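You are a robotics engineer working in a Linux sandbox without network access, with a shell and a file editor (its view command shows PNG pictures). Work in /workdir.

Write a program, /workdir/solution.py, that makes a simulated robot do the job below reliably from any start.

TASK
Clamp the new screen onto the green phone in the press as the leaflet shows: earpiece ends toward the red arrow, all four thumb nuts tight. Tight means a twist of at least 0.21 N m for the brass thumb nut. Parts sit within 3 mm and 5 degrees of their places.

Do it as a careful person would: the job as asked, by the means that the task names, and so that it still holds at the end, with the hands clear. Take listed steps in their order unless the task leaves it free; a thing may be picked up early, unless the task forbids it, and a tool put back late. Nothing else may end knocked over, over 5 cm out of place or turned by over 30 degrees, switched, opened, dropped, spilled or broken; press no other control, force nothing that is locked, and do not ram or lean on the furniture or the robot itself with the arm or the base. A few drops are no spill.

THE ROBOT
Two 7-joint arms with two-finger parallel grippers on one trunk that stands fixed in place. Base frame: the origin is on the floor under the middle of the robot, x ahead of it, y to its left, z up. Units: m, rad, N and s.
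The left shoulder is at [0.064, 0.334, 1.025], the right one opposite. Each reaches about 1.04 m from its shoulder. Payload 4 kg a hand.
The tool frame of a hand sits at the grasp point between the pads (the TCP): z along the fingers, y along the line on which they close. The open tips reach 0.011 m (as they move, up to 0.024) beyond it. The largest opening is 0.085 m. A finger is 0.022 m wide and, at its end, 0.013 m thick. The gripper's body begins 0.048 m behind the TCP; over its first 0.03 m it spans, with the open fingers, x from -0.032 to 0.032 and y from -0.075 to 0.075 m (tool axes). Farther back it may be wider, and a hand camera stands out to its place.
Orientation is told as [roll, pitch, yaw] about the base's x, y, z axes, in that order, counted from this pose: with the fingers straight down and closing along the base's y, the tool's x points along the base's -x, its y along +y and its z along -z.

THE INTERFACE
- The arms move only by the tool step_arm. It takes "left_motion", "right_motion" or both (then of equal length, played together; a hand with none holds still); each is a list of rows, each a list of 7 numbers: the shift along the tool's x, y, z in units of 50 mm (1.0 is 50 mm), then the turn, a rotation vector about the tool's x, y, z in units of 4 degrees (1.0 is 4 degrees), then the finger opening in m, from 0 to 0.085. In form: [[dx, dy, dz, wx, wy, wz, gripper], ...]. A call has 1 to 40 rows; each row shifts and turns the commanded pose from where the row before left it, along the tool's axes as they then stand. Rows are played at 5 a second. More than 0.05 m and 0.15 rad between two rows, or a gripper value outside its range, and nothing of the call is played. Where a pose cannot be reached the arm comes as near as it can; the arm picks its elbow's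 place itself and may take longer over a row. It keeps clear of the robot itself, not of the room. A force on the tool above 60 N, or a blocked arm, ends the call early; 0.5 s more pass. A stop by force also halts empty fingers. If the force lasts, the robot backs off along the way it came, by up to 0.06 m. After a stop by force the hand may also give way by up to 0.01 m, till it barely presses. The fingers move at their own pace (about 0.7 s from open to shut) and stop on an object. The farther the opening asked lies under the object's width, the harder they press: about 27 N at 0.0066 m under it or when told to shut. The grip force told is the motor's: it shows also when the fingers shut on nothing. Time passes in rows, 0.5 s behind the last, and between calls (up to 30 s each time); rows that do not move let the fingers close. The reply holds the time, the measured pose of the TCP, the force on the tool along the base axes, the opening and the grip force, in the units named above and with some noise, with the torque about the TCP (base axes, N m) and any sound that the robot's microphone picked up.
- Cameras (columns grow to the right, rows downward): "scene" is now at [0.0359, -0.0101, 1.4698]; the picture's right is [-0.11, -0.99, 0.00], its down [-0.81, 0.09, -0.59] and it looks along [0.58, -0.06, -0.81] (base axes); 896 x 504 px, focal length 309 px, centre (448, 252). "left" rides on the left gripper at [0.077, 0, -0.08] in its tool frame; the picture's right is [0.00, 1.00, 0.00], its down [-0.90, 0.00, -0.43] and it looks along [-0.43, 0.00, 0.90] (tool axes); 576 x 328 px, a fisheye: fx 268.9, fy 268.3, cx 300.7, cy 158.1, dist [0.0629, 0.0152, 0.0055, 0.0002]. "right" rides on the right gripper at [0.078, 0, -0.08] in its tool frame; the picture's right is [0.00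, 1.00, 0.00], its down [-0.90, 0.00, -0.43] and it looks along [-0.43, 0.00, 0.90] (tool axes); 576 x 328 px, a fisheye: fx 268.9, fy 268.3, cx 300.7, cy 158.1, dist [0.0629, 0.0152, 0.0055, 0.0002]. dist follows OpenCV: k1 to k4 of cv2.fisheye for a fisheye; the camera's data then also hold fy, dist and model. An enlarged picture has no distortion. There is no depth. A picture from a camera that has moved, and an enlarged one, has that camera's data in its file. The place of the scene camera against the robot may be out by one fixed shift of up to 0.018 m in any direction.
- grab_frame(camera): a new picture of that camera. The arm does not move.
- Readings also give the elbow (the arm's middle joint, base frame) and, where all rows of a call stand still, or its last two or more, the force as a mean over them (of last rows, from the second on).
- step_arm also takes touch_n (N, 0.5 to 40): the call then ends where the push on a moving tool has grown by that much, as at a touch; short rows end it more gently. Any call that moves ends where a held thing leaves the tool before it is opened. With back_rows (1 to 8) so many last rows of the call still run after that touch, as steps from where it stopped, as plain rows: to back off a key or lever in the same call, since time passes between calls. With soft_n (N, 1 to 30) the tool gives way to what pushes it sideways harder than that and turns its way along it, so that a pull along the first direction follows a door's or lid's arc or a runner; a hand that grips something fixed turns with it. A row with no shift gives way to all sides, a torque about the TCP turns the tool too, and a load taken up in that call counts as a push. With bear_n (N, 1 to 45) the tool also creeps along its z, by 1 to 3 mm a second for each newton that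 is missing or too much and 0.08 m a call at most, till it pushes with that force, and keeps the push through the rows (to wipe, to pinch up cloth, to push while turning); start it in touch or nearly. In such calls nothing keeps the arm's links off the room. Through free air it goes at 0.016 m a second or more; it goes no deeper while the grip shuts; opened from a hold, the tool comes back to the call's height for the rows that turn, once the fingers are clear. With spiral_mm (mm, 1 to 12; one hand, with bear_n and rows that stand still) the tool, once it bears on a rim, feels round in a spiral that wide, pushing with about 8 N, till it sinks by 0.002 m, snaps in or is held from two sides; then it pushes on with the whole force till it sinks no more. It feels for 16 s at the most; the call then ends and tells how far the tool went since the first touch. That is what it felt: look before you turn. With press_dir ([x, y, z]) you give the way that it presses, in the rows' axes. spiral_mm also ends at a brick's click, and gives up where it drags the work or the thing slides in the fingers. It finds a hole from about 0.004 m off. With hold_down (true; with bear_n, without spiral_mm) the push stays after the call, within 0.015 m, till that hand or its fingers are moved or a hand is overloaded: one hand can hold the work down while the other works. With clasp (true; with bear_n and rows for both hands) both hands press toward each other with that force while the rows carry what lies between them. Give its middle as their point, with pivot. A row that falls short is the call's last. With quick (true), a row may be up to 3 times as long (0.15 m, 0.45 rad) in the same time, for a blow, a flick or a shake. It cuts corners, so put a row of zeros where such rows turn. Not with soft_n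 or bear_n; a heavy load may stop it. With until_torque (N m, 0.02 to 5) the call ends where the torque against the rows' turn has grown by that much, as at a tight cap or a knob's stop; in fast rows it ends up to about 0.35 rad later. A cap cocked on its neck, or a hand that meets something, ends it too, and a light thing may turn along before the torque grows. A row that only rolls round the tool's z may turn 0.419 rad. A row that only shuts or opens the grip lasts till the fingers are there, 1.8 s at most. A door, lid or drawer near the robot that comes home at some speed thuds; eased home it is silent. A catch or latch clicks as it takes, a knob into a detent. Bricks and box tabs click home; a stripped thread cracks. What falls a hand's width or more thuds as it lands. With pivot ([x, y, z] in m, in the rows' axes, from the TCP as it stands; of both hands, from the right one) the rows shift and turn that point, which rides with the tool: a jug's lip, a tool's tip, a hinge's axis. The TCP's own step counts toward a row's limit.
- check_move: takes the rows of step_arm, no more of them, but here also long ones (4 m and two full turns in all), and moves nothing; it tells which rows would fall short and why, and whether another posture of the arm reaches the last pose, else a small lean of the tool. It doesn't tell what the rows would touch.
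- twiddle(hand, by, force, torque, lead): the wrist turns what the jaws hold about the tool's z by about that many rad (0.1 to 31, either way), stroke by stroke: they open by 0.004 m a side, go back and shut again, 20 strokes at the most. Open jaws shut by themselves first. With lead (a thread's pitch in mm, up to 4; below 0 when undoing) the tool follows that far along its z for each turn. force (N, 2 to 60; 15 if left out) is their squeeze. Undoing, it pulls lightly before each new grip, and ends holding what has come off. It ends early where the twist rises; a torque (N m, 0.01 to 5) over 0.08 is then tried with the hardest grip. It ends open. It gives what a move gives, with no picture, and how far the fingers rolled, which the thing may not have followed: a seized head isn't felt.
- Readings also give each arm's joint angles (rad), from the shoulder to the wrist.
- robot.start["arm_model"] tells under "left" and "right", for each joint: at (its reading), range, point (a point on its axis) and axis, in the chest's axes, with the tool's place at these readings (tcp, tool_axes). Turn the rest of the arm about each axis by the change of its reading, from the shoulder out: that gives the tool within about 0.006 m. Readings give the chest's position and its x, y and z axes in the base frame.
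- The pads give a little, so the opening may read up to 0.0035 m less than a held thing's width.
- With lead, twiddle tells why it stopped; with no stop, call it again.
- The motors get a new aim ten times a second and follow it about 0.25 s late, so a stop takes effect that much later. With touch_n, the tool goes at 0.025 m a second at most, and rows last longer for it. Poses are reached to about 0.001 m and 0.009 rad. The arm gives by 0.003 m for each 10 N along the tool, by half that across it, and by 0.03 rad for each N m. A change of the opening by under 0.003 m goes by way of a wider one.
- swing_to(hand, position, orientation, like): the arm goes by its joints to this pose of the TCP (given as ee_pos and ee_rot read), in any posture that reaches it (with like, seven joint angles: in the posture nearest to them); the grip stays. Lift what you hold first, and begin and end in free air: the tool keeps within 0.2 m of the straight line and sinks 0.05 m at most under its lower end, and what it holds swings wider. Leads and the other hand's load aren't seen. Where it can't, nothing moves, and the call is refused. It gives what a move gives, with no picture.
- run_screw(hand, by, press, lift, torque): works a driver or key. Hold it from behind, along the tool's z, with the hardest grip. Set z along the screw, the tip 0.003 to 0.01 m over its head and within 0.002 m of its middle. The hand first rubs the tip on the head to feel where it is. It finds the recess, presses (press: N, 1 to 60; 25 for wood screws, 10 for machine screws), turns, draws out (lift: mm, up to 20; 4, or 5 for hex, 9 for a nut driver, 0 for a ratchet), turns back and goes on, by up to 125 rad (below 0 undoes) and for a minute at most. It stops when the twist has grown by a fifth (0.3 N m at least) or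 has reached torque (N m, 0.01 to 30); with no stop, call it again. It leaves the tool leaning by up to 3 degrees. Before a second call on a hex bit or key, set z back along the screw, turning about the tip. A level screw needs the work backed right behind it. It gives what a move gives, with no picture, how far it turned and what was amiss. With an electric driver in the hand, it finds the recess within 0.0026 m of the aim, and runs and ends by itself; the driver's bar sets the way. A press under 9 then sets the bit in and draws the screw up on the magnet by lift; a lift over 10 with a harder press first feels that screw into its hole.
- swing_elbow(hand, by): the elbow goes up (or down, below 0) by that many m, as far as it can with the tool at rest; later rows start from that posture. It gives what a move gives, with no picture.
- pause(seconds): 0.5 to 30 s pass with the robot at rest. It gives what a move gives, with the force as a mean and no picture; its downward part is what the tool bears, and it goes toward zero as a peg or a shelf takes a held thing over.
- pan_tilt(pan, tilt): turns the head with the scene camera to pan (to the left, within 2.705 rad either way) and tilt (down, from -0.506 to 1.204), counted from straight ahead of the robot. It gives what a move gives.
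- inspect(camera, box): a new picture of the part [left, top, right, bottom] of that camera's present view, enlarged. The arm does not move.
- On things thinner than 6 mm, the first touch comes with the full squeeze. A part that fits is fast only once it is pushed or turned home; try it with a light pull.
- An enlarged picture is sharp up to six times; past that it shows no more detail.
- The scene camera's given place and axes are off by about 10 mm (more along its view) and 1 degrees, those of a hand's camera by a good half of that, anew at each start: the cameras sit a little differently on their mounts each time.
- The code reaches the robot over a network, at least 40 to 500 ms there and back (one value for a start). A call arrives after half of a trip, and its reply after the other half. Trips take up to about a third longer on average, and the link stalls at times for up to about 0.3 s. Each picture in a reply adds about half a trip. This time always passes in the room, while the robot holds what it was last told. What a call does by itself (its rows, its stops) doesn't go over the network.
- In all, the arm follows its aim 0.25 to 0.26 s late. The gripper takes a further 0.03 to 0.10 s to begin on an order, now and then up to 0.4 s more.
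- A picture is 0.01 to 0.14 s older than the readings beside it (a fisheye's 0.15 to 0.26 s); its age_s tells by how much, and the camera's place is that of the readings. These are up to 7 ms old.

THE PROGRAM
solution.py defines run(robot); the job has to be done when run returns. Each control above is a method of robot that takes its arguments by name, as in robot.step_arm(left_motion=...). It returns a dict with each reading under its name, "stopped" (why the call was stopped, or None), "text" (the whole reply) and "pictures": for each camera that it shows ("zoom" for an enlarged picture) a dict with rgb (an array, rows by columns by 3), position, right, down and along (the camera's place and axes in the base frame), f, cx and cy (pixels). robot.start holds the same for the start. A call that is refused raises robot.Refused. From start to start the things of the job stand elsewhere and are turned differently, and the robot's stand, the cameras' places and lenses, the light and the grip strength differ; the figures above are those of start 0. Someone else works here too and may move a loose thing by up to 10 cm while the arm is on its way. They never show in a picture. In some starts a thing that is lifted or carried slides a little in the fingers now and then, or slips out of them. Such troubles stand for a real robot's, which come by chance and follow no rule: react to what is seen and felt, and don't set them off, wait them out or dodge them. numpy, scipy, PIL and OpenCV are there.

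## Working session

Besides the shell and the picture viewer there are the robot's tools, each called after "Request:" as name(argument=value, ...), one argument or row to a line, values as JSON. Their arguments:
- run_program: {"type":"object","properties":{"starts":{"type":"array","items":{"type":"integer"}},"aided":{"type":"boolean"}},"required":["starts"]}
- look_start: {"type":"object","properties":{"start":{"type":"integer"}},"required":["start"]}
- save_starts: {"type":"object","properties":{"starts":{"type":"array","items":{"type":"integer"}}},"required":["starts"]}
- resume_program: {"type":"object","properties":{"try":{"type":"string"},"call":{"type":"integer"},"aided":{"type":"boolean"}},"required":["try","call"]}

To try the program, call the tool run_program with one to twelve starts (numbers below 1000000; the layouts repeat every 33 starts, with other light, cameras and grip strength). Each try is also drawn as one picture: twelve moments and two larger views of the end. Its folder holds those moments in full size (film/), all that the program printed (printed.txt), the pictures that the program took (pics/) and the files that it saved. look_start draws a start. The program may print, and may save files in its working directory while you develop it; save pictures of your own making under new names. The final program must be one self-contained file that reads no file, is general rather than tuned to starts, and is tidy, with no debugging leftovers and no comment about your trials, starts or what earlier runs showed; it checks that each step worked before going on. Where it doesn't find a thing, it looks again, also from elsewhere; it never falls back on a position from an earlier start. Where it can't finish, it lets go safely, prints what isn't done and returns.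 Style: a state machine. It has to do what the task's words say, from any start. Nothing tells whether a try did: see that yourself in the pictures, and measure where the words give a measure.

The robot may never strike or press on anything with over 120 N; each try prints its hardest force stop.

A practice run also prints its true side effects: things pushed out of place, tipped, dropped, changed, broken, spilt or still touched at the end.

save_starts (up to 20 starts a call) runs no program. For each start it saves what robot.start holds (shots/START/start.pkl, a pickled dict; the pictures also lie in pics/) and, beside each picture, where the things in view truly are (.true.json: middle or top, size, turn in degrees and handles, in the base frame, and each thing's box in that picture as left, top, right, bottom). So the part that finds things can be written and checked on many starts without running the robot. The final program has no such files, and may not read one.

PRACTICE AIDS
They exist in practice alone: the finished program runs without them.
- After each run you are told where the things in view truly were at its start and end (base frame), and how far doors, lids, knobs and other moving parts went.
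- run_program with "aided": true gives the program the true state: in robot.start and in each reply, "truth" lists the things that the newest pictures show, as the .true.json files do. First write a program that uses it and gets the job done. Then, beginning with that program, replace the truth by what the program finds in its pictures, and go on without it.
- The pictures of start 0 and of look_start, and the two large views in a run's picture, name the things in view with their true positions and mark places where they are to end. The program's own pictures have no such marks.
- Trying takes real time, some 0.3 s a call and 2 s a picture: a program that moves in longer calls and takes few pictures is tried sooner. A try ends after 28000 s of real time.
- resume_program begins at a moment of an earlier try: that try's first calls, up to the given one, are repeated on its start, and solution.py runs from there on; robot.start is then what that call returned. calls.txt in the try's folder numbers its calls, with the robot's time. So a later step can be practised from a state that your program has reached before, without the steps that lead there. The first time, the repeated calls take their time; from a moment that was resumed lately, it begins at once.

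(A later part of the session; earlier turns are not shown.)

```bash
cd /workdir/dev; cat 10_geom.py 20_view.py 30_fit.py 35_kinds.py
```

```text
"""Loads the screen press in the leaflet's order (pad, phone, screen, pad, plate) and tightens its four nuts.

Things are found by fitting their known outlines to enlarged pictures from the hand cameras.
The work itself is the state machine `Job` at the end of the file.
"""
import re

import cv2
import numpy as np
from scipy.optimize import least_squares
from scipy.spatial.transform import Rotation

MM = 0.001
UP = np.array([0.0, 0.0, 1.0])
DOWNWARD = np.diag([-1.0, 1.0, -1.0])


# ---------------------------------------------------------------- geometry

def unit(v):
    return v / np.linalg.norm(v, axis=-1, keepdims=True)


def turn(axis, degrees):
    return Rotation.from_euler(axis, degrees, degrees=True).as_matrix()


def spin(vector):
    return Rotation.from_rotvec(vector).as_matrix()


def spin_between(a, b):
    """The rotation vector (base axes) that takes the axes a to the axes b."""
    return Rotation.from_matrix(b @ a.T).as_rotvec()


def degrees_between(a, b):
    return float(np.degrees(np.arccos(np.clip(unit(a) @ unit(b), -1, 1))))


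def wrap(degrees):
    return (degrees + 180.0) % 360.0 - 180.0


class Pose:
    """A rigid frame: its origin p and its axes, the columns of R."""

    def __init__(self, p=(0, 0, 0), R=None):
        self.p = np.array(p, float)
        self.R = np.eye(3) if R is None else np.array(R, float)

    def __matmul__(self, other):
        return Pose(self.p + self.R @ other.p, self.R @ other.R)

    def inverse(self):
        return Pose(-self.R.T @ self.p, self.R.T)

    def to_outer(self, points):
        return np.asarray(points) @ self.R.T + self.p

    def to_inner(self, points):
        return (np.asarray(points) - self.p) @ self.R

    def shifted(self, by):
        return Pose(self.p + by, self.R)

    def nudged(self, step):
        """Shifted by step[:3] and turned about its own origin by step[3:] (outer axes)."""
        return Pose(self.p + step[:3], spin(step[3:]) @ self.R)

    def step_to(self, other):
        return np.r_[other.p - self.p, spin_between(self.R, other.R)]

    @property
    def yaw(self):
        return float(np.degrees(np.arctan2(self.R[1, 0], self.R[0, 0])))

    @property
    def tilt(self):
        return degrees_between(self.R[:, 2], UP)


# ---------------------------------------------------------------- pictures

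LENS_R = Rotation.from_euler("xyz", [-25.5, 0, 90], degrees=True).as_matrix()
LENS = Pose([0.0775, 0.0, -0.080], LENS_R)      # a hand camera in its tool frame, as told
BENCH_COLOUR = np.array([150.0, 136.0, 98.0])   # pictures are balanced to this bench colour
PLATE_TINT = np.array([114.0, 135.0, 135.0])    # whatever is seen through the plate comes nearer to this


def untinted(colours):
    gap = np.log((colours + 4) / PLATE_TINT)
    return 100 * np.linalg.norm(gap - 0.55 * gap.mean(axis=2, keepdims=True), axis=2)


CHANNELS = {
    "light": lambda colours: colours.mean(axis=2),
    "red": lambda colours: colours @ (1.0, -1.0, 0.0),
    "blue": lambda colours: colours @ (-1.0, 0.0, 1.0),
    "warm": lambda colours: colours @ (0.7, 0.3, -1.0),
    "untinted": untinted,
}
FAINTEST_EDGE = {"light": 3.0, "red": 3.0, "blue": 3.0, "warm": 1.5, "untinted": 1.5}


def tip_reach(opening):
    """How far the finger tips stand out beyond the TCP at this opening."""
    return 0.011 + np.sqrt(0.0575 ** 2 - (opening / 2 - 0.0057) ** 2) - 0.04405


def corners(x, y, z):
    return np.array([[a, b, c] for a in x for b in y for c in z], float)


class Eye:
    """What is learnt about one hand camera: its true mount and its colour gains."""

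    def __init__(self):
        self.mount = LENS
        self.gain = np.ones(3)
        self.known = False


class View:
    """An enlarged (pinhole) picture and the tool pose from which it was taken."""

    def __init__(self, picture, tool, eye, opening):
        self.rgb = picture["rgb"]
        self.f = float(picture["f"])
        self.centre = np.array([picture["cx"], picture["cy"]], float) - 0.5
        self.tool, self.eye, self.opening = tool, eye, opening
        self.slack = np.zeros(6)
        self._channels = {}

    @property
    def camera(self):
        return self.tool.nudged(self.slack) @ self.eye.mount

    def project(self, points):
        inner = self.camera.to_inner(points)
        return self.centre + self.f * inner[..., :2] / np.maximum(inner[..., 2:], 0.005)

    def colours(self):
        return self.rgb.astype(np.float32) * self.eye.gain.astype(np.float32)

    def channel(self, name):
        if name not in self._channels:
            plain = CHANNELS[name](self.colours()).astype(np.float32)
            self._channels[name] = cv2.GaussianBlur(plain, (0, 0), 0.9)
        return self._channels[name]

    def slopes(self, name, border):
        """The channel's gradient, with strong edges counting no more than clear ones, in a blank border."""
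        if (name, border) not in self._channels:
            smooth = cv2.GaussianBlur(self.channel(name), (0, 0), 1.5)
            slopes = np.dstack([cv2.Sobel(smooth, cv2.CV_32F, 1, 0), cv2.Sobel(smooth, cv2.CV_32F, 0, 1)]) / 8
            slopes *= self.clear()[..., None] / (np.linalg.norm(slopes, axis=2, keepdims=True) + FAINTEST_EDGE[name])
            self._channels[name, border] = np.pad(slopes, ((border, border), (border, border), (0, 0)))
        return self._channels[name, border]

    def on_level(self, pixel, z):
        camera = self.camera
        ray = camera.R @ np.r_[(pixel - self.centre) / self.f, 1.0]
        return camera.p + ray * (z - camera.p[2]) / ray[2]

    def clear(self, covers=()):
        """1 where the picture is hidden neither by the gripper nor by these sets of points."""
        half, tip = self.opening / 2, tip_reach(self.opening)
        blocks = [corners((-0.04, 0.04), (-0.06, 0.06), (-0.075, -0.044))]
        for side in (-1, 1):
            blocks.append(corners((-0.0125, 0.0125), (side * (half - 0.0015), side * (half + 0.016)),
                                  (tip - 0.04, tip + 0.0015)))
            blocks.append(corners((-0.021, 0.021), (side * (half - 0.004), side * (half + 0.038)),
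                                  (-0.07, tip - 0.037)))
        mask, tool = np.ones(self.rgb.shape[:2], np.uint8), self.tool.nudged(self.slack)
        for block in [*map(tool.to_outer, blocks), *covers]:
            outline = np.clip(self.project(block), -5000, 5000)
            cv2.fillConvexPoly(mask, cv2.convexHull(outline.astype(np.int32)), 0)
        return mask

    def shows(self, points):
        pixels = self.project(points).astype(np.float32).reshape(1, -1, 2)
        return cv2.remap(self.clear(), pixels, None, cv2.INTER_NEAREST)[0] > 0

    def from_above(self, grid):
        """The colours seen at a grid of points, and where they are seen at all."""
        pixels = self.project(grid).astype(np.float32)
        return (cv2.remap(self.colours(), pixels, None, cv2.INTER_LINEAR),
                cv2.remap(self.clear(), pixels, None, cv2.INTER_NEAREST) > 0)


# ---------------------------------------------------------------- fitting outlines to pictures

class Outline:
    """Points along one contour of a thing, with the way out of it at each.

    The contour encloses more (sign 1) or less (sign -1) of a colour channel than lies round it, or either (sign 0).
    With `wall`, it is the top rim of a side that deep, whose foot is the edge seen where the side shows.
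    With `face`, it shows only from above (1) or from below (-1).
    A `fine` contour is too small to be looked for from far off; a `rough` one strays that far from its line.
    """

    def __init__(self, points, outward, channel, sign, wall=0.0, face=0, fine=False, rough=0.0):
        self.points, self.outward = np.array(points, float), np.array(outward, float)
        self.along = np.cross(UP, self.outward)
        self.channel, self.sign, self.wall, self.face, self.fine, self.rough = channel, sign, wall, face, fine, rough

    def contrast(self, inside_less_outside):
        return self.sign * inside_less_outside if self.sign else np.abs(inside_less_outside)

    def shows(self, sights):
        """Which points are on the contour when seen from these directions."""
        return self.face * sights[:, 2] >= 0.3 * abs(self.face)

    def seen_from(self, place):
        """The points that show from this place, with the ways out of the contour and along it."""
        sights = unit(place - self.points)
        facing_us, shown = np.sum(sights * self.outward, axis=1) > 0, self.shows(sights)
        return (self.points - np.outer(facing_us * self.wall, UP))[shown], self.outward[shown], self.along[shown]


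class Drum(Outline):
    """The contour of a round body (radius, bottom, top) from any side, less where it is seen against a second one."""

    def __init__(self, body, second, count, channel, sign, rough=0.0):
        rings = [circles([(0, 0)], body[0], z, count) for z in np.linspace(body[1], body[2], 2 + count // 10)]
        super().__init__(*map(np.vstack, zip(*rings)), channel, sign, rough=rough)
        self.outward[:count, 2], self.outward[-count:, 2], self.along[count:-count] = -1, 1, UP
        self.second, self.spacing = second, 2 * np.pi / count

    def shows(self, sights):
        wall, end = np.sum(unit(sights[:, :2]) * self.outward[:, :2], axis=1), sights[:, 2] * self.outward[:, 2]
        on_rim = (np.sum(sights[:, :2] * self.outward[:, :2], axis=1) * end < 0)
        on_side = (self.outward[:, 2] == 0) & (np.abs(wall) < self.spacing / 2) & (np.abs(sights[:, 2]) < 0.9)
        rays = self.points[:, None] + np.arange(-20, 21)[:, None] * MM * sights[:, None]
        radius, bottom, top = self.second
        against = (np.hypot(rays[..., 0], rays[..., 1]) < radius) & (rays[..., 2] >= bottom) & (rays[..., 2] <= top)
        return (on_rim | on_side) & ~against.any(axis=1)


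def polygon(vertices, z, margin, spacing=4 * MM):
    """Points on the sides of an anticlockwise polygon, leaving out its corners."""
    points, outward = [], []
    for a, b in zip(np.array(vertices), np.roll(vertices, -1, axis=0)):
        length, along = np.linalg.norm(b - a), unit(b - a)
        for s in np.linspace(margin, length - margin, max(3, round(length / spacing))):
            points.append([*(a + s * along), z])
            outward.append([along[1], -along[0], 0])
    return points, outward


def rectangle(half_x, half_y, z, margin, centre=(0, 0), spacing=4 * MM):
    signs = np.array([(1, 1), (-1, 1), (-1, -1), (1, -1)])
    return polygon(signs * (half_x, half_y) + centre, z, margin, spacing)


def circles(centres, radius, z, count=14):
    angles = np.arange(count) * 2 * np.pi / count
    ring = np.c_[np.cos(angles), np.sin(angles), np.zeros(count)]
    return np.vstack([radius * ring + (x, y, z) for x, y in centres]), np.vstack([ring] * len(centres))


def in_picture(view, pose, outline):
    """The contour's points in the base frame, their pixels, the picture's normals there and their own ways out."""
    points, outward, along = outline.seen_from(pose.to_inner(view.camera.p))
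    pixels, beyond, further = (view.project(pose.to_outer(points + 1e-4 * step)) for step in (0, outward, along))
    normals = unit((further - pixels)[:, ::-1] * (1, -1) + 1e-12)
    normals *= np.sign(np.sum(normals * (beyond - pixels), axis=1, keepdims=True))
    return pose.to_outer(points), pixels, normals, outward


def find_edges(view, outline, pixels, normals, span, clear):
    """How far along its normal, up to `span` pixels, the picture has each point's edge; if at all; if it is in sight."""
    steps = np.arange(-np.ceil(span) - 1, np.ceil(span) + 1.1, 0.5)
    lines = (pixels[:, None] + steps[:, None] * normals[:, None]).astype(np.float32)
    values = cv2.remap(view.channel(outline.channel), lines, None, cv2.INTER_CUBIC)
    shown = cv2.remap(clear, lines, None, cv2.INTER_NEAREST) > 0
    drop = outline.contrast(values[:, :-2] - values[:, 2:])
    peaks = (drop[:, 1:-1] >= drop[:, :-2]) & (drop[:, 1:-1] > drop[:, 2:]) & shown[:, :-4] & shown[:, 4:]
    merit = peaks * np.maximum(drop[:, 1:-1], 0) * (1 - 0.5 * (steps[2:-2] / (span + 1)) ** 2)
    best, each = merit.argmax(axis=1), np.arange(len(pixels))
    before, at, after = drop[each, best], drop[each, best + 1], drop[each, best + 2]
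    offsets = steps[best + 2] + 0.25 * (before - after) / np.minimum(before - 2 * at + after, -1e-6)
    visible = shown[:, len(steps) // 2]
    return offsets, visible & (merit[each, best] > 0) & (at > FAINTEST_EDGE[outline.channel]), visible


def fit(things, views, reaches, loose_views=True, loose_mount=False):
    """Moves the things (and a little the views, and the camera's mount) till their outlines lie on the edges seen.

    Each thing's `match` becomes the share of its visible outline that lies on an edge; sides and ends count alike.
    """
    eye = views[0].eye
    size = 6 * (len(things) + len(views) + 1)
    for reach in reaches:
        normal, pull = np.zeros((size, size)), np.zeros(size)
        for t, thing in enumerate(things):
            on_edge, in_sight = np.zeros((2, len(views), 2))
            for v, view in enumerate(views):
                camera, tool = view.camera, view.tool.nudged(view.slack)
                slots = np.r_[6 * t:6 * t + 6, 6 * (len(things) + v):6 * (len(things) + v) + 6, size - 6:size]
                clear = view.clear([cover.hull(1.5 * MM) for cover in thing.covers])
                for outline in thing.outlines:
                    world, pixels, normals, outward = in_picture(view, thing.pose, outline)
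                    if len(world) == 0 or outline.fine and reach > 3 * MM:
                        continue
                    scale = view.f / max(np.median(camera.to_inner(world)[:, 2]), 0.01)
                    span, blur = max(2.5, reach * scale), 1.2 + outline.rough * scale
                    offsets, found, visible = find_edges(view, outline, pixels, normals, span, clear)
                    on_edge[v] += (found & (np.abs(offsets) < blur)) @ outward[:, :2] ** 2
                    in_sight[v] += visible @ outward[:, :2] ** 2
                    world, normals, offsets = world[found], normals[found], offsets[found]
                    inner = camera.to_inner(world)
                    slope = np.c_[normals, -np.sum(normals * inner[:, :2], axis=1) / inner[:, 2]]
                    slope = (slope * view.f / inner[:, 2:]) @ camera.R.T
                    rows = np.c_[slope, np.cross(world - thing.pose.p, slope),
                                 -slope, -np.cross(world - tool.p, slope),
                                 -slope @ tool.R, -np.cross(world - camera.p, slope) @ tool.R]
                    width = span * (0.6 if reach > 3 * MM else 0.3) + blur - 1.2
                    weights = 1 / (1 + (offsets / width) ** 2) ** 2 / width ** 2
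                    normal[np.ix_(slots, slots)] += rows.T @ (rows * weights[:, None])
                    pull[slots] += rows.T @ (weights * offsets)
            thing.matches = np.mean(on_edge / np.maximum(in_sight, 8), axis=1)
            thing.match = np.mean(on_edge.sum(axis=0) / np.maximum(in_sight.sum(axis=0), 8))
        doubts = [thing.doubt for thing in things] + [VIEW_DOUBT if loose_views else FIXED] * len(views)
        doubts.append(MOUNT_DOUBT if loose_mount else FIXED)
        strayed = [thing.expected.step_to(thing.pose) for thing in things]
        strayed += [view.slack * loose_views for view in views] + [LENS.step_to(eye.mount) * loose_mount]
        stiffness = np.concatenate(doubts) ** -2.0
        step = np.linalg.solve(normal + np.diag(stiffness), pull - stiffness * np.concatenate(strayed)).reshape(-1, 6)
        for thing, change in zip(things, step):
            thing.pose = thing.pose.nudged(change)
        for view, change in zip(views, step[len(things):]):
            view.slack = view.slack + change
        eye.mount = eye.mount.nudged(step[-1])


def edge_support(view, pose, outlines, radius):
    """For each shift of the picture up to `radius` pixels, how much of the outlines would lie on edges."""
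    support = np.zeros((2 * radius + 1, 2 * radius + 1), np.float32)
    for outline in outlines:
        slopes = view.slopes(outline.channel, radius)
        _, pixels, normals, _ = in_picture(view, pose, outline)
        for (u, v), normal in zip(np.round(pixels).astype(int), normals.astype(np.float32)):
            if 0 <= u < view.rgb.shape[1] and 0 <= v < view.rgb.shape[0]:
                support += outline.contrast(slopes[v:v + 2 * radius + 1, u:u + 2 * radius + 1] @ -normal)
    return support


def search(thing, view, within, lifts=(0.0,), yaws=(0.0,)):
    """Puts the thing at the level shift, lift (along the line of sight) and yaw that suit the picture best."""
    camera = view.camera
    depth = camera.to_inner(thing.pose.p)[2]
    radius = int(within * view.f / depth)
    sight = unit(camera.p - thing.pose.p)
    best = (-np.inf, thing.pose)
    for lift in lifts:
        for yaw in yaws:
            pose = Pose(thing.pose.p + lift * sight, turn("z", yaw) @ thing.pose.R)
            support = edge_support(view, pose, thing.outlines, radius)
            v, u = np.unravel_index(support.argmax(), support.shape)
            if support[v, u] > best[0]:
                pixel = view.project(pose.p) + (u - radius, v - radius)
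                best = (support[v, u], Pose(view.on_level(pixel, pose.p[2]), pose.R))
    thing.pose = best[1]
    return best[0]


def locate(thing, view, others=()):
    """Fits the thing to a close picture where it is expected; failing that, round there and round other poses."""
    start, fits = thing.expected, []
    for reaches in (CLOSE_FIT[4:], CLOSE_FIT):
        thing.pose = start
        fit([thing], [view], reaches, loose_views=False)
        fits.append((thing.match + 0.1, thing.match, thing.pose))
    best = max(fits, key=lambda trial: trial[0])
    for pose in [start, *others]:
        if best[1] > (0.8 if thing.kind.alike else 0.9):
            break
        thing.pose = pose
        search(thing, view, 20 * MM, lifts=np.array([-5, 0, 5]) * MM, yaws=(-6, 0, 6) if thing.kind.alike else (0,))
        for reaches in (CLOSE_FIT[:5], CLOSE_FIT[4:]):
            thing.expected = thing.pose
            fit([thing], [view], reaches, loose_views=False)
        if thing.match > best[0]:
            best = (thing.match, thing.match, thing.pose)
    _, thing.match, thing.pose = best


CLOSE_FIT = np.array([5, 4, 3, 3, 2, 1.5, 1, 1]) * MM
FIXED = np.full(6, 1e-8)
VIEW_DOUBT = np.array([0.35 * MM] * 3 + [0.0008] * 3)
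MOUNT_DOUBT = np.array([5 * MM, 5 * MM, 9 * MM] + [0.012] * 3)

# ---------------------------------------------------------------- the things of the job

def four(x, y):
    return [(x, y), (-x, -y), (x, -y), (-x, y)]


class Hold:
    """Where fingers take a part, in mm: its width there, how far off its middle they may be, the top of
    the faces that they press on, how high their tips should be, and the least of those faces that will do."""

    def __init__(self, width, offset, top, tips, least):
        self.width, self.offset, self.top, self.tips, self.least = np.array([width, offset, top, tips, least]) * MM


class Kind:
    """What one sort of thing is like, in its own frame: the origin under its middle, x along it, z up.

    blocks:  its shape, as boxes (x, y, half length, half width, top), the whole footprint first.
    patches: its looks from above, as (colour class, weight, x, y, half length, half width, rim);
             with a rim, the patch is the band of that width round the box.
    alike:   the turn, in degrees, after which it looks the same (0: it is round).
    hold:    how a loose one is gripped; lean: how far, in rad, it is apt to lie out of level.
    sure:    the share of its outline that must be seen for a close look to count.
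    """

    def __init__(self, name, blocks, patches, outlines, alike, hold=None, lean=1e-5, sure=0.65):
        self.name, self.outlines, self.alike = name, outlines, alike
        self.hold, self.lean, self.sure = hold, lean, sure
        self.blocks = np.array(blocks, float) * MM
        self.patches = [(colour, weight, *(np.array(box) * MM)) for colour, weight, *box in patches]
        self.half, self.height = self.blocks[0, 2:4], self.blocks[:, 4].max()
        self.slab = bool(hold and hold.offset)


PRESS_FLOOR = 12 * MM
STUDS = np.array(four(56, 48)) * MM
STUD_TOP = PRESS_FLOOR + 36.6 * MM

PRESS = Kind(
    "press",
    [(0, 0, 94, 65, 12)] + [(x, y, 7, 7, 32) for x, y in four(56, 48)] + [(x, y, 4, 4, 49) for x, y in four(56, 48)]
    + [(x, y, 3, 10, 27) for x, y in four(64, 26)] + [(x, y, 10, 3, 27) for x, y in four(57, 33)],
    [("dark", 0.4, 0, 0, 92, 63, 0), ("grey", 0.6, 0, 0, 92, 63, 0), ("red", 0.2, 78, 0, 5, 8, 0),
     ("grey", -0.7, 0, 0, 102, 73, 15)],
    [Outline(*rectangle(0.0945, 0.0656, PRESS_FLOOR, 0.008, spacing=0.008), "warm", -1, wall=PRESS_FLOOR),
     Outline(*circles(four(0.084, 0.055), 0.00323, PRESS_FLOOR + 0.001), "light", 1, fine=True),
     Outline(*polygon([(0.0892, 0), (0.073, 0.01317), (0.073, -0.01317)], PRESS_FLOOR, 0.002), "red", 1, fine=True),
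     Outline(*rectangle(0.0056, 0.0351, PRESS_FLOOR, 0.0015, (-0.08105, 0), 0.005), "light", 1, fine=True),
     Outline(*circles(STUDS, 0.007, PRESS_FLOOR + 0.020), "light", 1, fine=True),
     Outline(*circles(STUDS, 0.003, STUD_TOP, 8), "light", 1, fine=True)],
    alike=360)

RACK = Kind(
    "rack",
    [(0, 0, 148, 90, 3)] + [(x, y, 3.5, 23, 11) for x, y in four(34, 46) + four(114, 46)],
    [("blue", 1.3, 0, 0, 148, 90, 0), ("blue", -2.0, 0, 0, 150, 92, 20)],
    [Outline(*rectangle(0.1478, 0.0898, 0.003, 0.008, spacing=0.010), "blue", 1, wall=0.003)],
    alike=180)

PAD = Kind(
    "pad",
    [(0, 0, 60.5, 29.5, 5)],
    [("orange", 1.0, 0, 0, 58, 27, 0), ("orange", -0.6, 0, 0, 64, 33, 10)],
    [Outline(*rectangle(0.0605, 0.0295, 0.0047, 0.005), "red", 1, wall=0.0035)],
    alike=180, hold=Hold(59, 24, 4.7, -1.5, 2.6), lean=0.15)

PHONE = Kind(
    "phone",
    [(0, 0, 60.5, 29.5, 9)],
    [("pale", 0.4, 41, 0, 14, 24, 0), ("pale", 0.2, -47, 10, 9, 14, 0), ("pale", -0.4, -5, 0, 24, 17, 0),
     ("grey", 0.3, -5, 0, 28, 25, 0), ("orange", 0.15, -42, -13, 5, 6, 0), ("pale", -0.6, 0, 0, 64, 33, 10)],
    [Outline(*rectangle(0.05843, 0.02745, 0.0078, 0.005, spacing=0.006), "light", 1),
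     Outline(*rectangle(0.02894, 0.02116, 0.0077, 0.002, (-0.00486, 0)), "light", -1),
     Outline(*rectangle(0.0060, 0.0073, 0.0077, 0.0015, (-0.04224, -0.0132)), "warm", 1, fine=True),
     Outline(*circles([(0.05196, -0.0159)], 0.002, 0.0078, 8), "light", -1, fine=True)],
    alike=360, hold=Hold(59, 24, 9, 1.5, 3.5), lean=0.15)

SCREEN = Kind(
    "screen",
    [(0, 0, 58.8, 27.9, 3.2)],
    [("pale", 0.3, 52, 0, 6, 25, 0), ("pale", 0.3, -52, 0, 6, 25, 0), ("dark", 0.4, 0, 0, 42, 22, 0),
     ("grey", 0.2, 0, 0, 56, 26, 0), ("pale", -0.6, 0, 0, 62, 31, 10)],
    [Outline(*rectangle(0.05827, 0.02774, 0.0032, 0.005, spacing=0.006), "light", 1, wall=0.0003),
     Outline(*rectangle(0.04531, 0.02533, 0.0032, 0.002, (-0.0004, 0), 0.005), "light", -1),
     Outline(*rectangle(0.00132, 0.00775, 0.0032, 0.001, (0.05154, 0), 0.002), "light", -1, fine=True),
     Outline(*circles([(0.05154, -0.016)], 0.0016, 0.0032, 8), "light", -1, fine=True)],
    alike=360, hold=Hold(55.8, 24, 3.2, -2.0, 1.9), lean=0.15)

PLATE = Kind(
    "plate",
    [(0, 0, 70, 61, 7), (0, 0, 26, 9, 34)],
    [("dark", 0.6, 0, 0, 23, 6, 0), ("dark", -0.8, 0, 0, 36, 22, 12), ("glass", 0.5, 0, 0, 36, 22, 34),
     ("glass", -0.3, 0, 0, 74, 65, 10)],
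    [Outline(*rectangle(0.0701, 0.0611, 0.007, 0.004, spacing=0.006), "untinted", -1, wall=0.007),
     Outline(*rectangle(0.02577, 0.0088, 0.0317, 0.004, spacing=0.003), "light", -1, wall=0.024),
     Outline(*circles(STUDS, 0.0048, 0.0), "untinted", 1, wall=-0.007, fine=True)],
    alike=180, hold=Hold(17.5, 0, 32, 11, 12), lean=0.05, sure=0.42)

KNURL, COLLAR = np.array([(13.55, 5.2, 15.2), (7.85, 0, 5.2)]) * MM      # a nut's two bodies: radius, bottom, top
NUT_MIDDLE = KNURL[1:].mean() * UP

NUT = Kind(
    "nut",
    [(0, 0, 14, 14, 15)],
    [("brass", 1.1, 0, 0, 4, 4, 7), ("brass", -1.0, 0, 0, 19, 19, 7)],
    [Drum(KNURL, COLLAR, 40, "warm", 1, rough=0.0005), Drum(COLLAR, KNURL, 20, "warm", 1, rough=0.0002),
     Outline(*circles([(0, 0)], 0.004, KNURL[2], 24), "light", 0, face=1, fine=True, rough=0.0001),
     Outline(*circles([(0, 0)], 0.004, 0.0, 16), "light", 0, face=-1, fine=True, rough=0.0001),
     Outline(*circles([(0, 0)], COLLAR[0], 0.0, 12), "light", 0, face=-1, fine=True, rough=0.0002)],
    alike=0, hold=Hold(27.5, 0, 15, 6, 4.5), lean=0.02, sure=0.62)


def nut_pose(middle, yaw, tip):
    R = turn("ZY", (yaw, tip))
    return Pose(middle - R @ NUT_MIDDLE, R)


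def nut_poses(middle):
    """The ways in which a nut can lie: upturned or upright, either of them leaning, or on its rim."""
    return [nut_pose(middle, yaw, tip) for tip in (180, 0, 160, 20, 90) for yaw in range(0, 360, 30 if tip % 180 else 360)]


class Thing:
    """One thing of some kind, where it was last seen."""

    def __init__(self, kind, pose):
        self.kind, self.outlines = kind, kind.outlines
        self.match, self.matches = 0.0, []
        self.covers = []
        self.inspected = False
        self.twist = 0.0
        self.expect(pose)

    def expect(self, pose, shift=0.05, lift=None, lean=None, yaw=0.3):
        """Starts the next fit from this pose, trusting it to about these amounts."""
        self.pose = self.expected = pose
        lift = lift or (0.0003 + 0.06 * self.kind.lean)
        lean = lean or self.kind.lean
        self.doubt = np.array([shift, shift, lift, lean, lean, yaw if self.kind.alike else lean])

    def pin(self):
        """Holds it where it is in the fits to come."""
        self.expected, self.doubt = self.pose, FIXED

    @property
    def base(self):
        """The frame of its underside. That of a nut is level, however the nut lies."""
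        if self.kind is not NUT:
            return self.pose
        return Pose([*self.pose.to_outer(NUT_MIDDLE)[:2], self.hull()[:, 2].min()])

    def footprint(self, z=0.0, margin=0.0, spacing=0.01):
        """Points all over it at this height over its underside."""
        x, y = (np.linspace(-h - margin, h + margin, 2 + int(2 * h / spacing)) for h in self.kind.half)
        return self.base.to_outer(corners(x, y, [z]))

    def offset_from(self, place):
        """The step from the place to it, leaving out turns after which it looks the same."""
        period = self.kind.alike or 1e-6
        alike = period * np.round(wrap(self.pose.yaw - place.yaw) / period)
        return Pose(place.p, place.R @ turn("z", alike)).step_to(self.pose)

    def hull(self, margin=0.0):
        """Points that enclose it."""
        if self.kind is NUT:
            rings = [circles([(0, 0)], radius + margin, z, 16)[0] for radius, *ends in (KNURL, COLLAR) for z in ends]
            return self.pose.to_outer(np.vstack(rings))
        x, y = ((-h - margin, h + margin) for h in self.kind.half)
        return self.pose.to_outer(corners(x, y, (0, self.kind.height)))
```

```bash
cd /workdir/dev; cat 40_survey.py 45_bench.py 50_arm.py
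```

```text
# ---------------------------------------------------------------- finding things on the bench

class Chart:
    """A level grid over the bench."""
    LOW, HIGH = np.array([0.20, -0.80]), np.array([1.05, 0.40])

    def __init__(self, cell):
        self.cell = cell
        self.x, self.y = (np.arange(low, high, cell) for low, high in zip(self.LOW, self.HIGH))
        self.shape = len(self.x), len(self.y)

    def points(self, z):
        return corners(self.x, self.y, [z]).reshape(*self.shape, 3)

    def index(self, points):
        cells = np.round((np.asarray(points)[..., :2] - self.LOW) / self.cell).astype(int)
        return np.clip(cells[..., 0], 0, self.shape[0] - 1), np.clip(cells[..., 1], 0, self.shape[1] - 1)

    def region(self, points):
        mask = np.zeros(self.shape, np.uint8)
        cells = (points[:, 1::-1] - self.LOW[::-1]) / self.cell
        cv2.fillConvexPoly(mask, cv2.convexHull(np.round(16 * cells).astype(np.int32)), 1, shift=4)
        return mask > 0


COARSE, FINE = Chart(2.5 * MM), Chart(1 * MM)


def ramp(values, none, full):
    return np.clip((values - none) / (full - none), 0, 1)


def balance(view, level):
    """Sets the camera's gains by the bench, the commonest strong warm colour in the picture."""
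    view.eye.gain = np.ones(3)
    colours, seen = view.from_above(COARSE.points(level))
    colours = colours[seen & (colours.min(axis=2) > 15)]
    tints = np.log(colours[:, [0, 2]] / colours[:, 1:2])
    counts, reds, blues = np.histogram2d(*tints.T, bins=80, range=[(-0.8, 0.8), (-1.1, 0.5)])
    counts = cv2.GaussianBlur(counts, (0, 0), 1.0)
    peaks = np.argwhere((counts == cv2.dilate(counts, np.ones((5, 5)))) & (counts > 0.25 * counts.max()))
    red, blue = min(peaks, key=lambda peak: peak[1] - 0.3 * peak[0])
    bench = np.abs(tints - (reds[red] + 0.01, blues[blue] + 0.01)).max(axis=1) < 0.04
    view.eye.gain = BENCH_COLOUR / np.median(colours[bench], axis=0)


def colour_classes(views, level):
    """Maps of how much each spot of the bench looks orange, blue, brass and so on."""
    maps, seen = [], []
    for view in views:
        colours, shown = view.from_above(COARSE.points(level + 6 * MM))
        logs = np.log((cv2.blur(colours, (2, 2), anchor=(0, 0)) + 4) / (BENCH_COLOUR + 4)).astype(np.float32)
        red, blue, light = logs[..., 0] - logs[..., 1], logs[..., 2] - logs[..., 1], logs[..., 1]
        grey = ramp(blue, 0.12, 0.24) * ramp(red, -0.5, -0.35) * ramp(red, 0.25, 0.1)
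        maps.append({
            "orange": ramp(red, 0.12, 0.26) * ramp(blue, 0.05, -0.1),
            "blue": ramp(red, -0.3, -0.5) * ramp(blue, 0.2, 0.4),
            "red": ramp(red, 0.3, 0.5) * ramp(blue, -0.1, 0.1),
            "brass": ramp(blue, -0.15, -0.45) * ramp(red, 0.6, 0.45),
            "glass": ramp(blue, 0.04, 0.11) * ramp(red, -0.45, -0.3) * ramp(light, -0.7, -0.5),
            "grey": grey,
            "pale": grey * ramp(light, -0.1, 0.15),
            "dark": grey * ramp(light, -0.1, -0.35),
            "bench": ramp(np.hypot(red, blue), 0.14, 0.09) * ramp(light, -0.9, -0.7),
            "light": light,
        })
        seen.append(shown)
    classes = {"seen": np.any(seen, axis=0)}
    for name in maps[0]:
        layers = np.array([layer[name] for layer in maps]) * seen
        mean = layers.sum(axis=0) / np.maximum(np.sum(seen, axis=0), 1)
        classes[name] = (layers.max(axis=0) if name in ("brass", "bench") else mean).astype(np.float32)
    return classes


def likely_places(kind, classes, level, count):
    """The best few (likeness, pose) for this kind of thing."""
    reach = int(np.hypot(*kind.half) / COARSE.cell) + 12
    offsets = corners(*[np.arange(-reach, reach + 1) * COARSE.cell] * 2, [0]).reshape(2 * reach + 1, -1, 3)
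    yaws = np.arange(0, max(kind.alike, 1), 7.5)
    likeness = np.zeros((len(yaws), *COARSE.shape), np.float32)
    for layer, yaw in zip(likeness, yaws):
        inner, kernels = offsets @ turn("z", yaw), {}
        for colour, weight, x, y, half_x, half_y, rim in kind.patches:
            beyond = np.maximum(np.abs(inner[..., 0] - x) - half_x, np.abs(inner[..., 1] - y) - half_y)
            patch = ramp(beyond - rim, 1 * MM, -1 * MM) - (rim > 0) * ramp(beyond, 1 * MM, -1 * MM)
            kernels[colour] = kernels.get(colour, 0) + weight * patch / patch.sum()
        for colour, kernel in kernels.items():
            layer += cv2.filter2D(classes[colour], -1, kernel.astype(np.float32), borderType=cv2.BORDER_CONSTANT)
    best, places = likeness.max(axis=0), []
    for _ in range(count):
        i, j = np.unravel_index(best.argmax(), best.shape)
        pose = Pose([COARSE.x[i], COARSE.y[j], level], turn("z", yaws[likeness[:, i, j].argmax()]))
        places.append((float(best[i, j]), pose))
        cv2.circle(best, (int(j), int(i)), int(1.5 * kind.half[1] / COARSE.cell), -1.0, -1)
    return places


def identify(kind, pose, views, covers=(), lift=None):
    """The thing of this kind near this pose, lying whichever way round and on whichever edge suits the pictures best."""
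    views = [view for view in views if view.shows(Thing(kind, pose).footprint()).mean() > 0.7]
    best = Thing(kind, pose)
    for cant in (0, 15, -15) if kind.slab else (0,):
        if not views or best.match > 0.85 or cant and best.match < 0.45:
            break
        for yaw in (0, 180) if kind.alike == 360 else (0,):
            thing = Thing(kind, pose)
            thing.expect(Pose(pose.p, pose.R @ turn("x", cant) @ turn("z", yaw)), lift=lift)
            thing.covers = [cover for cover in covers if cover.pose.p[2] > pose.p[2]]
            fit([thing], views, np.array([8, 8, 6, 6, 4, 4, 3, 3, 2, 2]) * MM, loose_views=False)
            thing.covers = []
            best = max(best, thing, key=lambda thing: thing.match)
    return best


def rummage(kind, near, views):
    """The thing of this kind round this point on the bench, even if it has fallen on others and lies high or askew."""
    view = min(views, key=lambda view: np.linalg.norm(view.camera.p - near))
    poses = [Pose(near, turn("ZY", (yaw, tilt))) for yaw in np.arange(0, 180, 7.5) for tilt in (0, -20, 20)]
    leads = [Thing(kind, pose) for pose in (nut_poses(near + NUT_MIDDLE) if kind is NUT else poses)]
    leads.sort(key=lambda lead: -search(lead, view, 0.02 + kind.half[0], lifts=(0.005, 0.022, 0.04)))
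    return max((identify(kind, lead.pose, views, lift=0.02) for lead in leads[:4]), key=lambda thing: thing.match)


def fixture_in(view, kind, near):
    """The press or the rack as one picture alone shows it, with the camera where it is now believed to sit."""
    fixture = Thing(kind, near)
    search(fixture, view, 35 * MM, lifts=np.arange(-24, 25, 4) * MM, yaws=(-2, -1, 0, 1, 2))
    fixture.expect(fixture.pose, lift=0.02, lean=0.02)
    fit([fixture], [view], CLOSE_FIT[2:], loose_views=False)
    return fixture


def calibrate(fixture, views):
    """Finds the camera's mount, and the fixture as far as it is in doubt, from several pictures of it."""
    eye = views[0].eye
    sightings = [(view, fixture_in(view, fixture.kind, fixture.pose)) for view in views]
    sightings = [(view.tool, view.camera.inverse() @ seen.pose) for view, seen in sightings if seen.match > 0.5]
    if len(sightings) < 2:
        return False

    def misfit(x):
        mount, pose = LENS.nudged(x[:6]), fixture.expected.nudged(x[6:] * fixture.doubt)
        gaps = [pose.step_to(tool @ mount @ seen) / ([MM] * 3 + [0.01] * 3) for tool, seen in sightings]
        return np.concatenate([*gaps, x[:6] / MOUNT_DOUBT, x[6:]])

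    x = least_squares(misfit, np.zeros(12), loss="soft_l1").x
    eye.mount, fixture.pose = LENS.nudged(x[:6]), fixture.expected.nudged(x[6:] * fixture.doubt)
    fit([fixture], views, np.array([3, 2, 2, 1.5, 1, 1, 1]) * MM, loose_mount=True)
    return np.sum(fixture.matches > 0.55) >= max(2, len(views) - 1)

# ---------------------------------------------------------------- what is known of the bench

LEAFLET_ORDER = [PAD, PHONE, SCREEN, PAD, PLATE, NUT, NUT, NUT, NUT]
RISE = {PAD: 5 * MM, PHONE: 7 * MM, SCREEN: 3.2 * MM, PLATE: 7 * MM}    # from a part's seat to the next one's
ROOMY = 10                  # mm that the hand, but for its fingers, keeps from things
LEAFLET_SLOPE = 2.5         # a leaflet leans back at least this much: rise over run
NUT_SEAT = PRESS_FLOOR + sum(RISE[kind] for kind in LEAFLET_ORDER if kind is not NUT)


class Relief:
    """The heights of all that stands on the bench, for testing where a hand can be."""

    def __init__(self, bench, without=()):
        self.heights = (bench.level + bench.clutter).astype(np.float32)
        for thing in bench.things():
            if thing in without:
                continue
            if thing.kind is NUT:
                self.add_face(thing.hull(0.5 * MM), UP)
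                continue
            for x, y, half_x, half_y, top in thing.kind.blocks:
                face = corners((x - half_x, x + half_x), (y - half_y, y + half_y), [top])
                self.add_face(thing.pose.to_outer(face), thing.pose.R[:, 2])
        self.widened = {}

    def add_face(self, points, normal):
        """Raises the heights under these points to the plane through the highest of them."""
        i, j = np.nonzero(FINE.region(points))
        x, y, z = points[points[:, 2].argmax()]
        plane = z - ((FINE.x[i] - x) * normal[0] + (FINE.y[j] - y) * normal[1]) / normal[2]
        self.heights[i, j] = np.maximum(self.heights[i, j], plane)

    def under(self, points):
        return self.heights[FINE.index(points)]

    def depth(self, points, margin=1):
        """How deep the deepest of these points lies in things made `margin` mm wider (below 0: how clear)."""
        if margin not in self.widened:
            disc = cv2.getStructuringElement(cv2.MORPH_ELLIPSE, (2 * margin + 1, 2 * margin + 1))
            self.widened[margin] = cv2.dilate(self.heights, disc)
        return np.max(self.widened[margin][FINE.index(points)] - points[..., 2], axis=-1)

    def admits(self, points):
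        """Whether these points of a hand keep well clear of everything."""
        return self.depth(points, ROOMY) < -4 * MM

    def flat_spots(self, half_x, half_y):
        """The middles of all level patches of this size."""
        window = np.ones((2 * int(half_x / FINE.cell) + 1, 2 * int(half_y / FINE.cell) + 1))
        top, bottom = cv2.dilate(self.heights, window), cv2.erode(self.heights, window)
        i, j = 5 * np.array(np.nonzero(((top - bottom < 0.5 * MM) & (top > 0.0) & (top < 2.0))[::5, ::5]))
        return np.c_[FINE.x[i], FINE.y[j], top[i, j]]


class Bench:
    """The press, the rack, the loose parts, those already put in, and all else that is in the way."""

    def __init__(self, press):
        self.press, self.rack = press, None
        self.loose, self.stack = [], []
        self.lost = []          # loose parts that are no longer where they were last known to be
        self.wall = -np.inf
        self.margin = 1         # mm that the fingers keep from other things; more once they have met one
        self.tried = []         # tool poses from which a part has been slid, or could not be taken
        self.clutter = np.zeros(FINE.shape)

    @property
    def level(self):
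        return self.press.pose.p[2]

    def things(self):
        return [self.press, *filter(None, [self.rack]), *self.stack, *self.loose]

    def seat(self):
        """Where the next part of the leaflet belongs; for a nut, where it meets its stud."""
        kind = LEAFLET_ORDER[len(self.stack)]
        if kind is SCREEN:
            return self.stack[-1].pose @ Pose(RISE[PHONE] * UP)
        if kind is NUT:
            return self.press.pose @ Pose([*STUDS[sum(part.kind is NUT for part in self.stack)], STUD_TOP])
        return self.press.pose @ Pose((PRESS_FLOOR + sum(RISE[part.kind] for part in self.stack)) * UP)

    def is_seat(self, pose):
        return np.linalg.norm(pose.p - self.seat().p) < MM

    def settle(self, part):
        """Sets the part right down on what is under it, which tells its height better than a picture does."""
        sunk = Relief(self, without=[part]).depth(part.footprint(margin=-1 * MM, spacing=0.002), 0)
        part.pose = part.pose.shifted(sunk * (abs(sunk) < 3 * MM) * UP)

    def in_the_way(self, part):
        """The loose parts that lie on this one, or where it and the fingers are to go."""
        room = {PLATE: (0.073, 0.063), NUT: (0.0, 0.0)}.get(part.kind, (0.066, 0.048))

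        def overlaps(other, pose, half):
            return np.any(np.all(np.abs(pose.to_inner(other.footprint(spacing=0.004))[:, :2]) < half, axis=1))

        return [other for other in self.loose if other is not part and (
            overlaps(other, self.press.pose, room)
            or overlaps(other, part.base, part.kind.half - 3 * MM) and other.base.p[2] > part.base.p[2] + MM)]

    def survey(self, views):
        classes = colour_classes(views, self.level)
        if not self.rack:
            likeness, pose = likely_places(RACK, classes, self.level, 1)[0]
            self.rack = identify(RACK, pose, views) if likeness > 0.5 else None
        earlier = self.lost + self.loose
        self.loose, self.lost, self.clutter = [], [], np.zeros(FINE.shape)
        wanted = LEAFLET_ORDER[len(self.stack):]
        for kind in dict.fromkeys(wanted):
            traces = [thing for thing in earlier if thing.kind is kind]
            if not self.find(kind, wanted.count(kind), [trace.pose for trace in traces], classes, views):
                self.lost += [trace for trace in traces if self.is_new(trace)]
        self.chart_clutter(classes)
        for part in self.loose:
            self.settle(part)

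    def is_new(self, thing):
        return all(np.linalg.norm((thing.base.p - other.base.p) * (1, 1, thing.kind.slab)) > 0.012
                   for other in self.stack + self.loose if other.kind is thing.kind)

    def find(self, kind, count, traces, classes, views):
        """Looks for so many more loose parts, where some were before and where the colours suit. Tells if it did."""
        relief = Relief(self)
        likely = likely_places(kind, classes, self.level, 3 * LEAFLET_ORDER.count(kind))
        leads = traces + [Pose([*pose.p[:2], np.median(relief.under(Thing(kind, pose).footprint())) + 0.02 * kind.lean],
                               pose.R) for likeness, pose in likely if likeness > 0.5]
        leads += [self.seat()] * (kind is LEAFLET_ORDER[len(self.stack)])
        for thorough in (False, True):
            for lead in leads:
                if count and self.is_new(Thing(kind, lead)):
                    thing = (rummage(kind, np.r_[lead.p[:2], self.level], views) if thorough
                             else identify(kind, lead, views, self.loose))
                    if thing.match > kind.sure and self.is_new(thing):
                        self.loose.append(thing)
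                        count -= 1
        return count == 0

    def chart_clutter(self, classes):
        """Finds the side wall, the bench's near edge, the leaflets at the back and whatever else lies about."""
        row, column = COARSE.index(self.press.pose.p)
        across = np.median(classes["light"][row - 50:row + 70], axis=0)
        crease = cv2.blur(across[None], (17, 1))[0] - across
        seen = cv2.erode(classes["seen"][row].astype(np.uint8)[None], np.ones((1, 21)))[0]
        crease = (crease * seen)[:column - 45]
        self.wall = COARSE.y[crease.argmax()] if crease.max() > 0.08 else -np.inf
        bare = classes["bench"] * ramp(classes["light"], -0.5, -0.2)
        along = bare[:row - 35, COARSE.y > self.wall].mean(axis=1)
        edge = COARSE.x[2 + np.argmax(along[4:] - along[:-4])]

        odd = classes["bench"] < 0.3
        odd[(COARSE.x < edge + 0.01)[:, None] | (COARSE.y < self.wall + 0.02)] = False
        for thing in self.things():
            odd[COARSE.region(thing.hull(margin=0.008 + 0.2 * thing.kind.height))] = False
        odd = cv2.morphologyEx(odd.astype(np.uint8), cv2.MORPH_OPEN, np.ones((6, 6)))
        behind = (COARSE.x - COARSE.x[row])[:, None] * classes["seen"] * odd
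        labels = cv2.connectedComponents((behind > 0.12).astype(np.uint8))[1]
        leaflets = np.logical_or.accumulate(np.isin(labels, labels[behind > 0.26]), axis=0)
        heights = np.minimum(0.025 * (odd | leaflets) + LEAFLET_SLOPE * COARSE.cell * leaflets.cumsum(axis=0), 0.28)
        self.clutter = heights[COARSE.index(FINE.points(0))]
        self.clutter[FINE.x < edge] = -2.0
        self.clutter[:, FINE.y < self.wall] = 2.0

# ---------------------------------------------------------------- the arms

UPPER_ARM, FOREARM, HAND_LENGTH = 0.4208, 0.3144, 0.3095
WIDE = 0.085
ELBOW_ROOM = 0.10


class Setback(Exception):
    """A step did not work out."""


def require(condition, complaint):
    if not condition:
        raise Setback(complaint)


def facing(yaw, pitch=0.0, roll=0.0):
    """Tool axes: fingers down and the camera behind them (toward the robot) at yaw 0."""
    return turn("z", yaw) @ turn("y", pitch) @ turn("x", roll) @ DOWNWARD


class Chain:
    """The joints of one arm, for choosing postures with the elbow up."""

    def __init__(self, model, chest):
        self.at = np.array(model["at"])
        self.points = np.array(model["point"]) + chest
        self.axes = unit(np.array(model["axis"], float))
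        self.limits = np.array(model["range"])
        self.tool = Pose(np.array(model["tcp"]) + chest, np.array(model["tool_axes"]).T)
        self.shoulder = np.r_[self.points[0, :2], self.points[1, 2]]

    def forward(self, angles):
        frame, points, axes = Pose(), [], []
        turns = spin(self.axes * (angles - self.at)[:, None])
        for point, axis, R in zip(self.points, self.axes, turns):
            points.append(frame.to_outer(point))
            axes.append(frame.R @ axis)
            frame = frame @ Pose(point - R @ point, R)
        return frame @ self.tool, np.array(points), np.array(axes)

    def solve(self, goal, seed, swivel):
        angles = np.array(seed, float)
        for _ in range(60):
            tool, points, axes = self.forward(angles)
            error = np.r_[tool.step_to(goal), swivel - angles[2]]
            if np.abs(error).max() < 5e-4:
                return angles
            jacobian = np.vstack([np.cross(axes, tool.p - points).T, axes.T, np.eye(7)[2]])
            step = jacobian.T @ np.linalg.solve(jacobian @ jacobian.T + 1e-4 * np.eye(7), error)
            angles += step * min(1.0, 0.5 / np.abs(step).max())
        return None

    def stretch(self, p, R):
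        """The share of the arm's full length that these tool poses take."""
        return np.linalg.norm(p - HAND_LENGTH * R[..., 2] - self.shoulder, axis=-1) / (UPPER_ARM + FOREARM)

    def posture(self, goals, wall=-np.inf):
        """Joint angles for the first goal from which the others follow, the elbow off the wall; or None."""
        toward = goals[0].p - self.shoulder
        seed = [np.arctan2(toward[1], toward[0]) * self.axes[0, 2], 0.6, 0, 1.3, 0, 1.2, 0]
        for swivel in (0.0, 0.35, -0.35, 0.7, -0.7):
            path = [self.solve(goals[0], seed, swivel)]
            if path[0] is None:
                return None
            path[0][6] = np.radians(wrap(np.degrees(path[0][6])))
            for goal in goals[1:]:
                if path[-1] is not None:
                    path.append(self.solve(goal, path[-1], swivel))
            if (path[-1] is not None and self.forward(path[0])[1][3, 1] > wall + ELBOW_ROOM
                    and np.all((path > self.limits[:, 0] + 0.1) & (path < self.limits[:, 1] - 0.1))):
                return path[0]
        return None


class Arm:
    """One arm, its gripper and its camera. It keeps track of the commanded pose."""

    def __init__(self, robot, name):
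        self.robot, self.name = robot, name
        self.reply = robot.start
        self.chain = Chain(robot.start["arm_model"][name], np.array(robot.start["chest position"]))
        self.lens = robot.start["pictures"][name]
        self.eye = Eye()
        self.aim = self.measured
        self.opening = WIDE

    def reading(self, what):
        return self.reply[f"{self.name}_{what}"]

    @property
    def measured(self):
        return Pose(self.reading("ee_pos"), Rotation.from_euler("xyz", self.reading("ee_rot")).as_matrix() @ DOWNWARD)

    @property
    def joints(self):
        return np.array(self.reading("joint angles"))

    @property
    def width(self):
        return self.reading("gripper_width")

    def rows(self, start, goal, pace):
        step = start.step_to(goal)
        count = int(max(1, np.ceil(np.linalg.norm(step[:3]) / pace), np.ceil(np.linalg.norm(step[3:]) / 0.12)))
        rows = []
        for i in range(count):
            R = start.nudged(step * i / count).R
            rows.append([*(R.T @ step[:3] / count / 0.05), *(np.degrees(R.T @ step[3:] / count) / 4), self.opening])
        return rows

    def play(self, rows, **options):
        rows = [[float(value) for value in row] for row in rows]
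        for first in range(0, len(rows), 40):
            self.reply = self.robot.step_arm(**{f"{self.name}_motion": rows[first:first + 40]}, **options)
            if self.reply["stopped"]:
                return False
        return True

    def still(self, count):
        return [[0, 0, 0, 0, 0, 0, self.opening]] * count

    def move(self, *goals, pace=0.04, rest=1, **options):
        """Straight lines through the goals. Tells whether the last one was reached."""
        lines = list(zip([self.aim, *goals], goals))
        rows = [row for start, goal in lines for row in self.rows(start, goal, pace)]
        arrived = self.play(rows + self.still(rest), **options) and "out of reach" not in self.reply["text"]
        self.aim = goals[-1] if arrived else self.stopped_on(lines)
        return arrived

    def stopped_on(self, lines):
        """The commanded pose after a stop: it lies on the lines, as far along as the tool got."""
        lever = np.array([1, 1, 1, 0.1, 0.1, 0.1])
        aim, least = self.measured, 4 * MM
        for start, goal in lines:
            line, gone = start.step_to(goal) * lever, start.step_to(self.measured) * lever
            along = line * np.clip(gone @ line / max(line @ line, 1e-12), 0, 1)
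            if np.linalg.norm(gone - along) <= least:
                aim, least = start.nudged(along / lever), np.linalg.norm(gone - along)
        return aim

    def bear(self, *goals, force):
        """Goes through the goals while pressing straight down."""
        self.move(*goals, pace=0.003, bear_n=force, press_dir=(self.aim.R.T @ -UP).tolist())
        self.aim = self.aim.shifted((self.measured.p[2] - self.aim.p[2]) * UP)

    def twiddle(self, by, lead, torque):
        """Screws down what lies between the fingers. Tells the twist at which it stopped (0: it did not)."""
        self.reply = self.robot.twiddle(hand=self.name, by=float(by), lead=lead / MM, torque=torque)
        self.aim, self.opening = self.measured, min(self.width, WIDE)
        why = self.reply["stopped"] or ""
        told = re.search(r"about (\d+\.\d+) N m", why)
        return torque if "torque asked for" in why else float(told.group(1)) if told else 0.0

    def swing(self, goal, like=None):
        """Goes to the goal by the joints. Tells whether the arm can."""
        like = self.chain.posture([goal]) if like is None else like
        if like is None:
            return False
        angles = Rotation.from_matrix(goal.R @ DOWNWARD).as_euler("xyz")
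        try:
            self.reply = self.robot.swing_to(hand=self.name, position=goal.p.tolist(),
                                             orientation=angles.tolist(), like=like.tolist())
        except self.robot.Refused:
            return False
        self.aim = self.measured if self.reply["stopped"] else goal
        require(not self.reply["stopped"], self.reply["stopped"])
        return True

    def grip(self, opening):
        self.opening = opening
        self.play(self.still(1))

    def look(self, points):
        """An enlarged picture that takes in these points."""
        inner = (self.aim @ self.eye.mount).to_inner(points)
        across = np.hypot(inner[:, 0], inner[:, 1])
        angle = np.arctan2(across, inner[:, 2])
        bent = angle * np.polyval([*self.lens["dist"][::-1], 1.0], angle ** 2)
        pixels = inner[:, :2] * (self.lens["f"] * bent / np.maximum(across, 1e-9))[:, None]
        pixels += (self.lens["cx"], self.lens["cy"])
        height, width = self.lens["rgb"].shape[:2]
        low = np.clip(pixels.min(0), 0, (width - 40, height - 40))
        high = np.clip(pixels.max(0), low + 40, (width, height))
        return self.enlarge([*low, *high])

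    def enlarge(self, box):
        picture = self.robot.inspect(camera=self.name, box=[int(v) for v in box])["pictures"]["zoom"]
        axes = Rotation.from_matrix(np.array([picture["right"], picture["down"], picture["along"]]).T).as_matrix()
        by_camera = Pose(picture["position"], axes) @ LENS.inverse()
        tool = by_camera.nudged(by_camera.step_to(self.measured) / 2)
        tool = tool.shifted(0.4 * (self.aim.p - tool.p))
        return View(picture, tool, self.eye, self.width)


def viewpoint(target, distance, R, below=0.0):
    """The tool pose with axes R whose camera has the target this far ahead (and `below` rad down)."""
    camera = R @ LENS.R
    place = np.array(target) - distance * (camera @ (0, np.sin(below), np.cos(below)))
    return Pose(place - R @ LENS.p, R)
```

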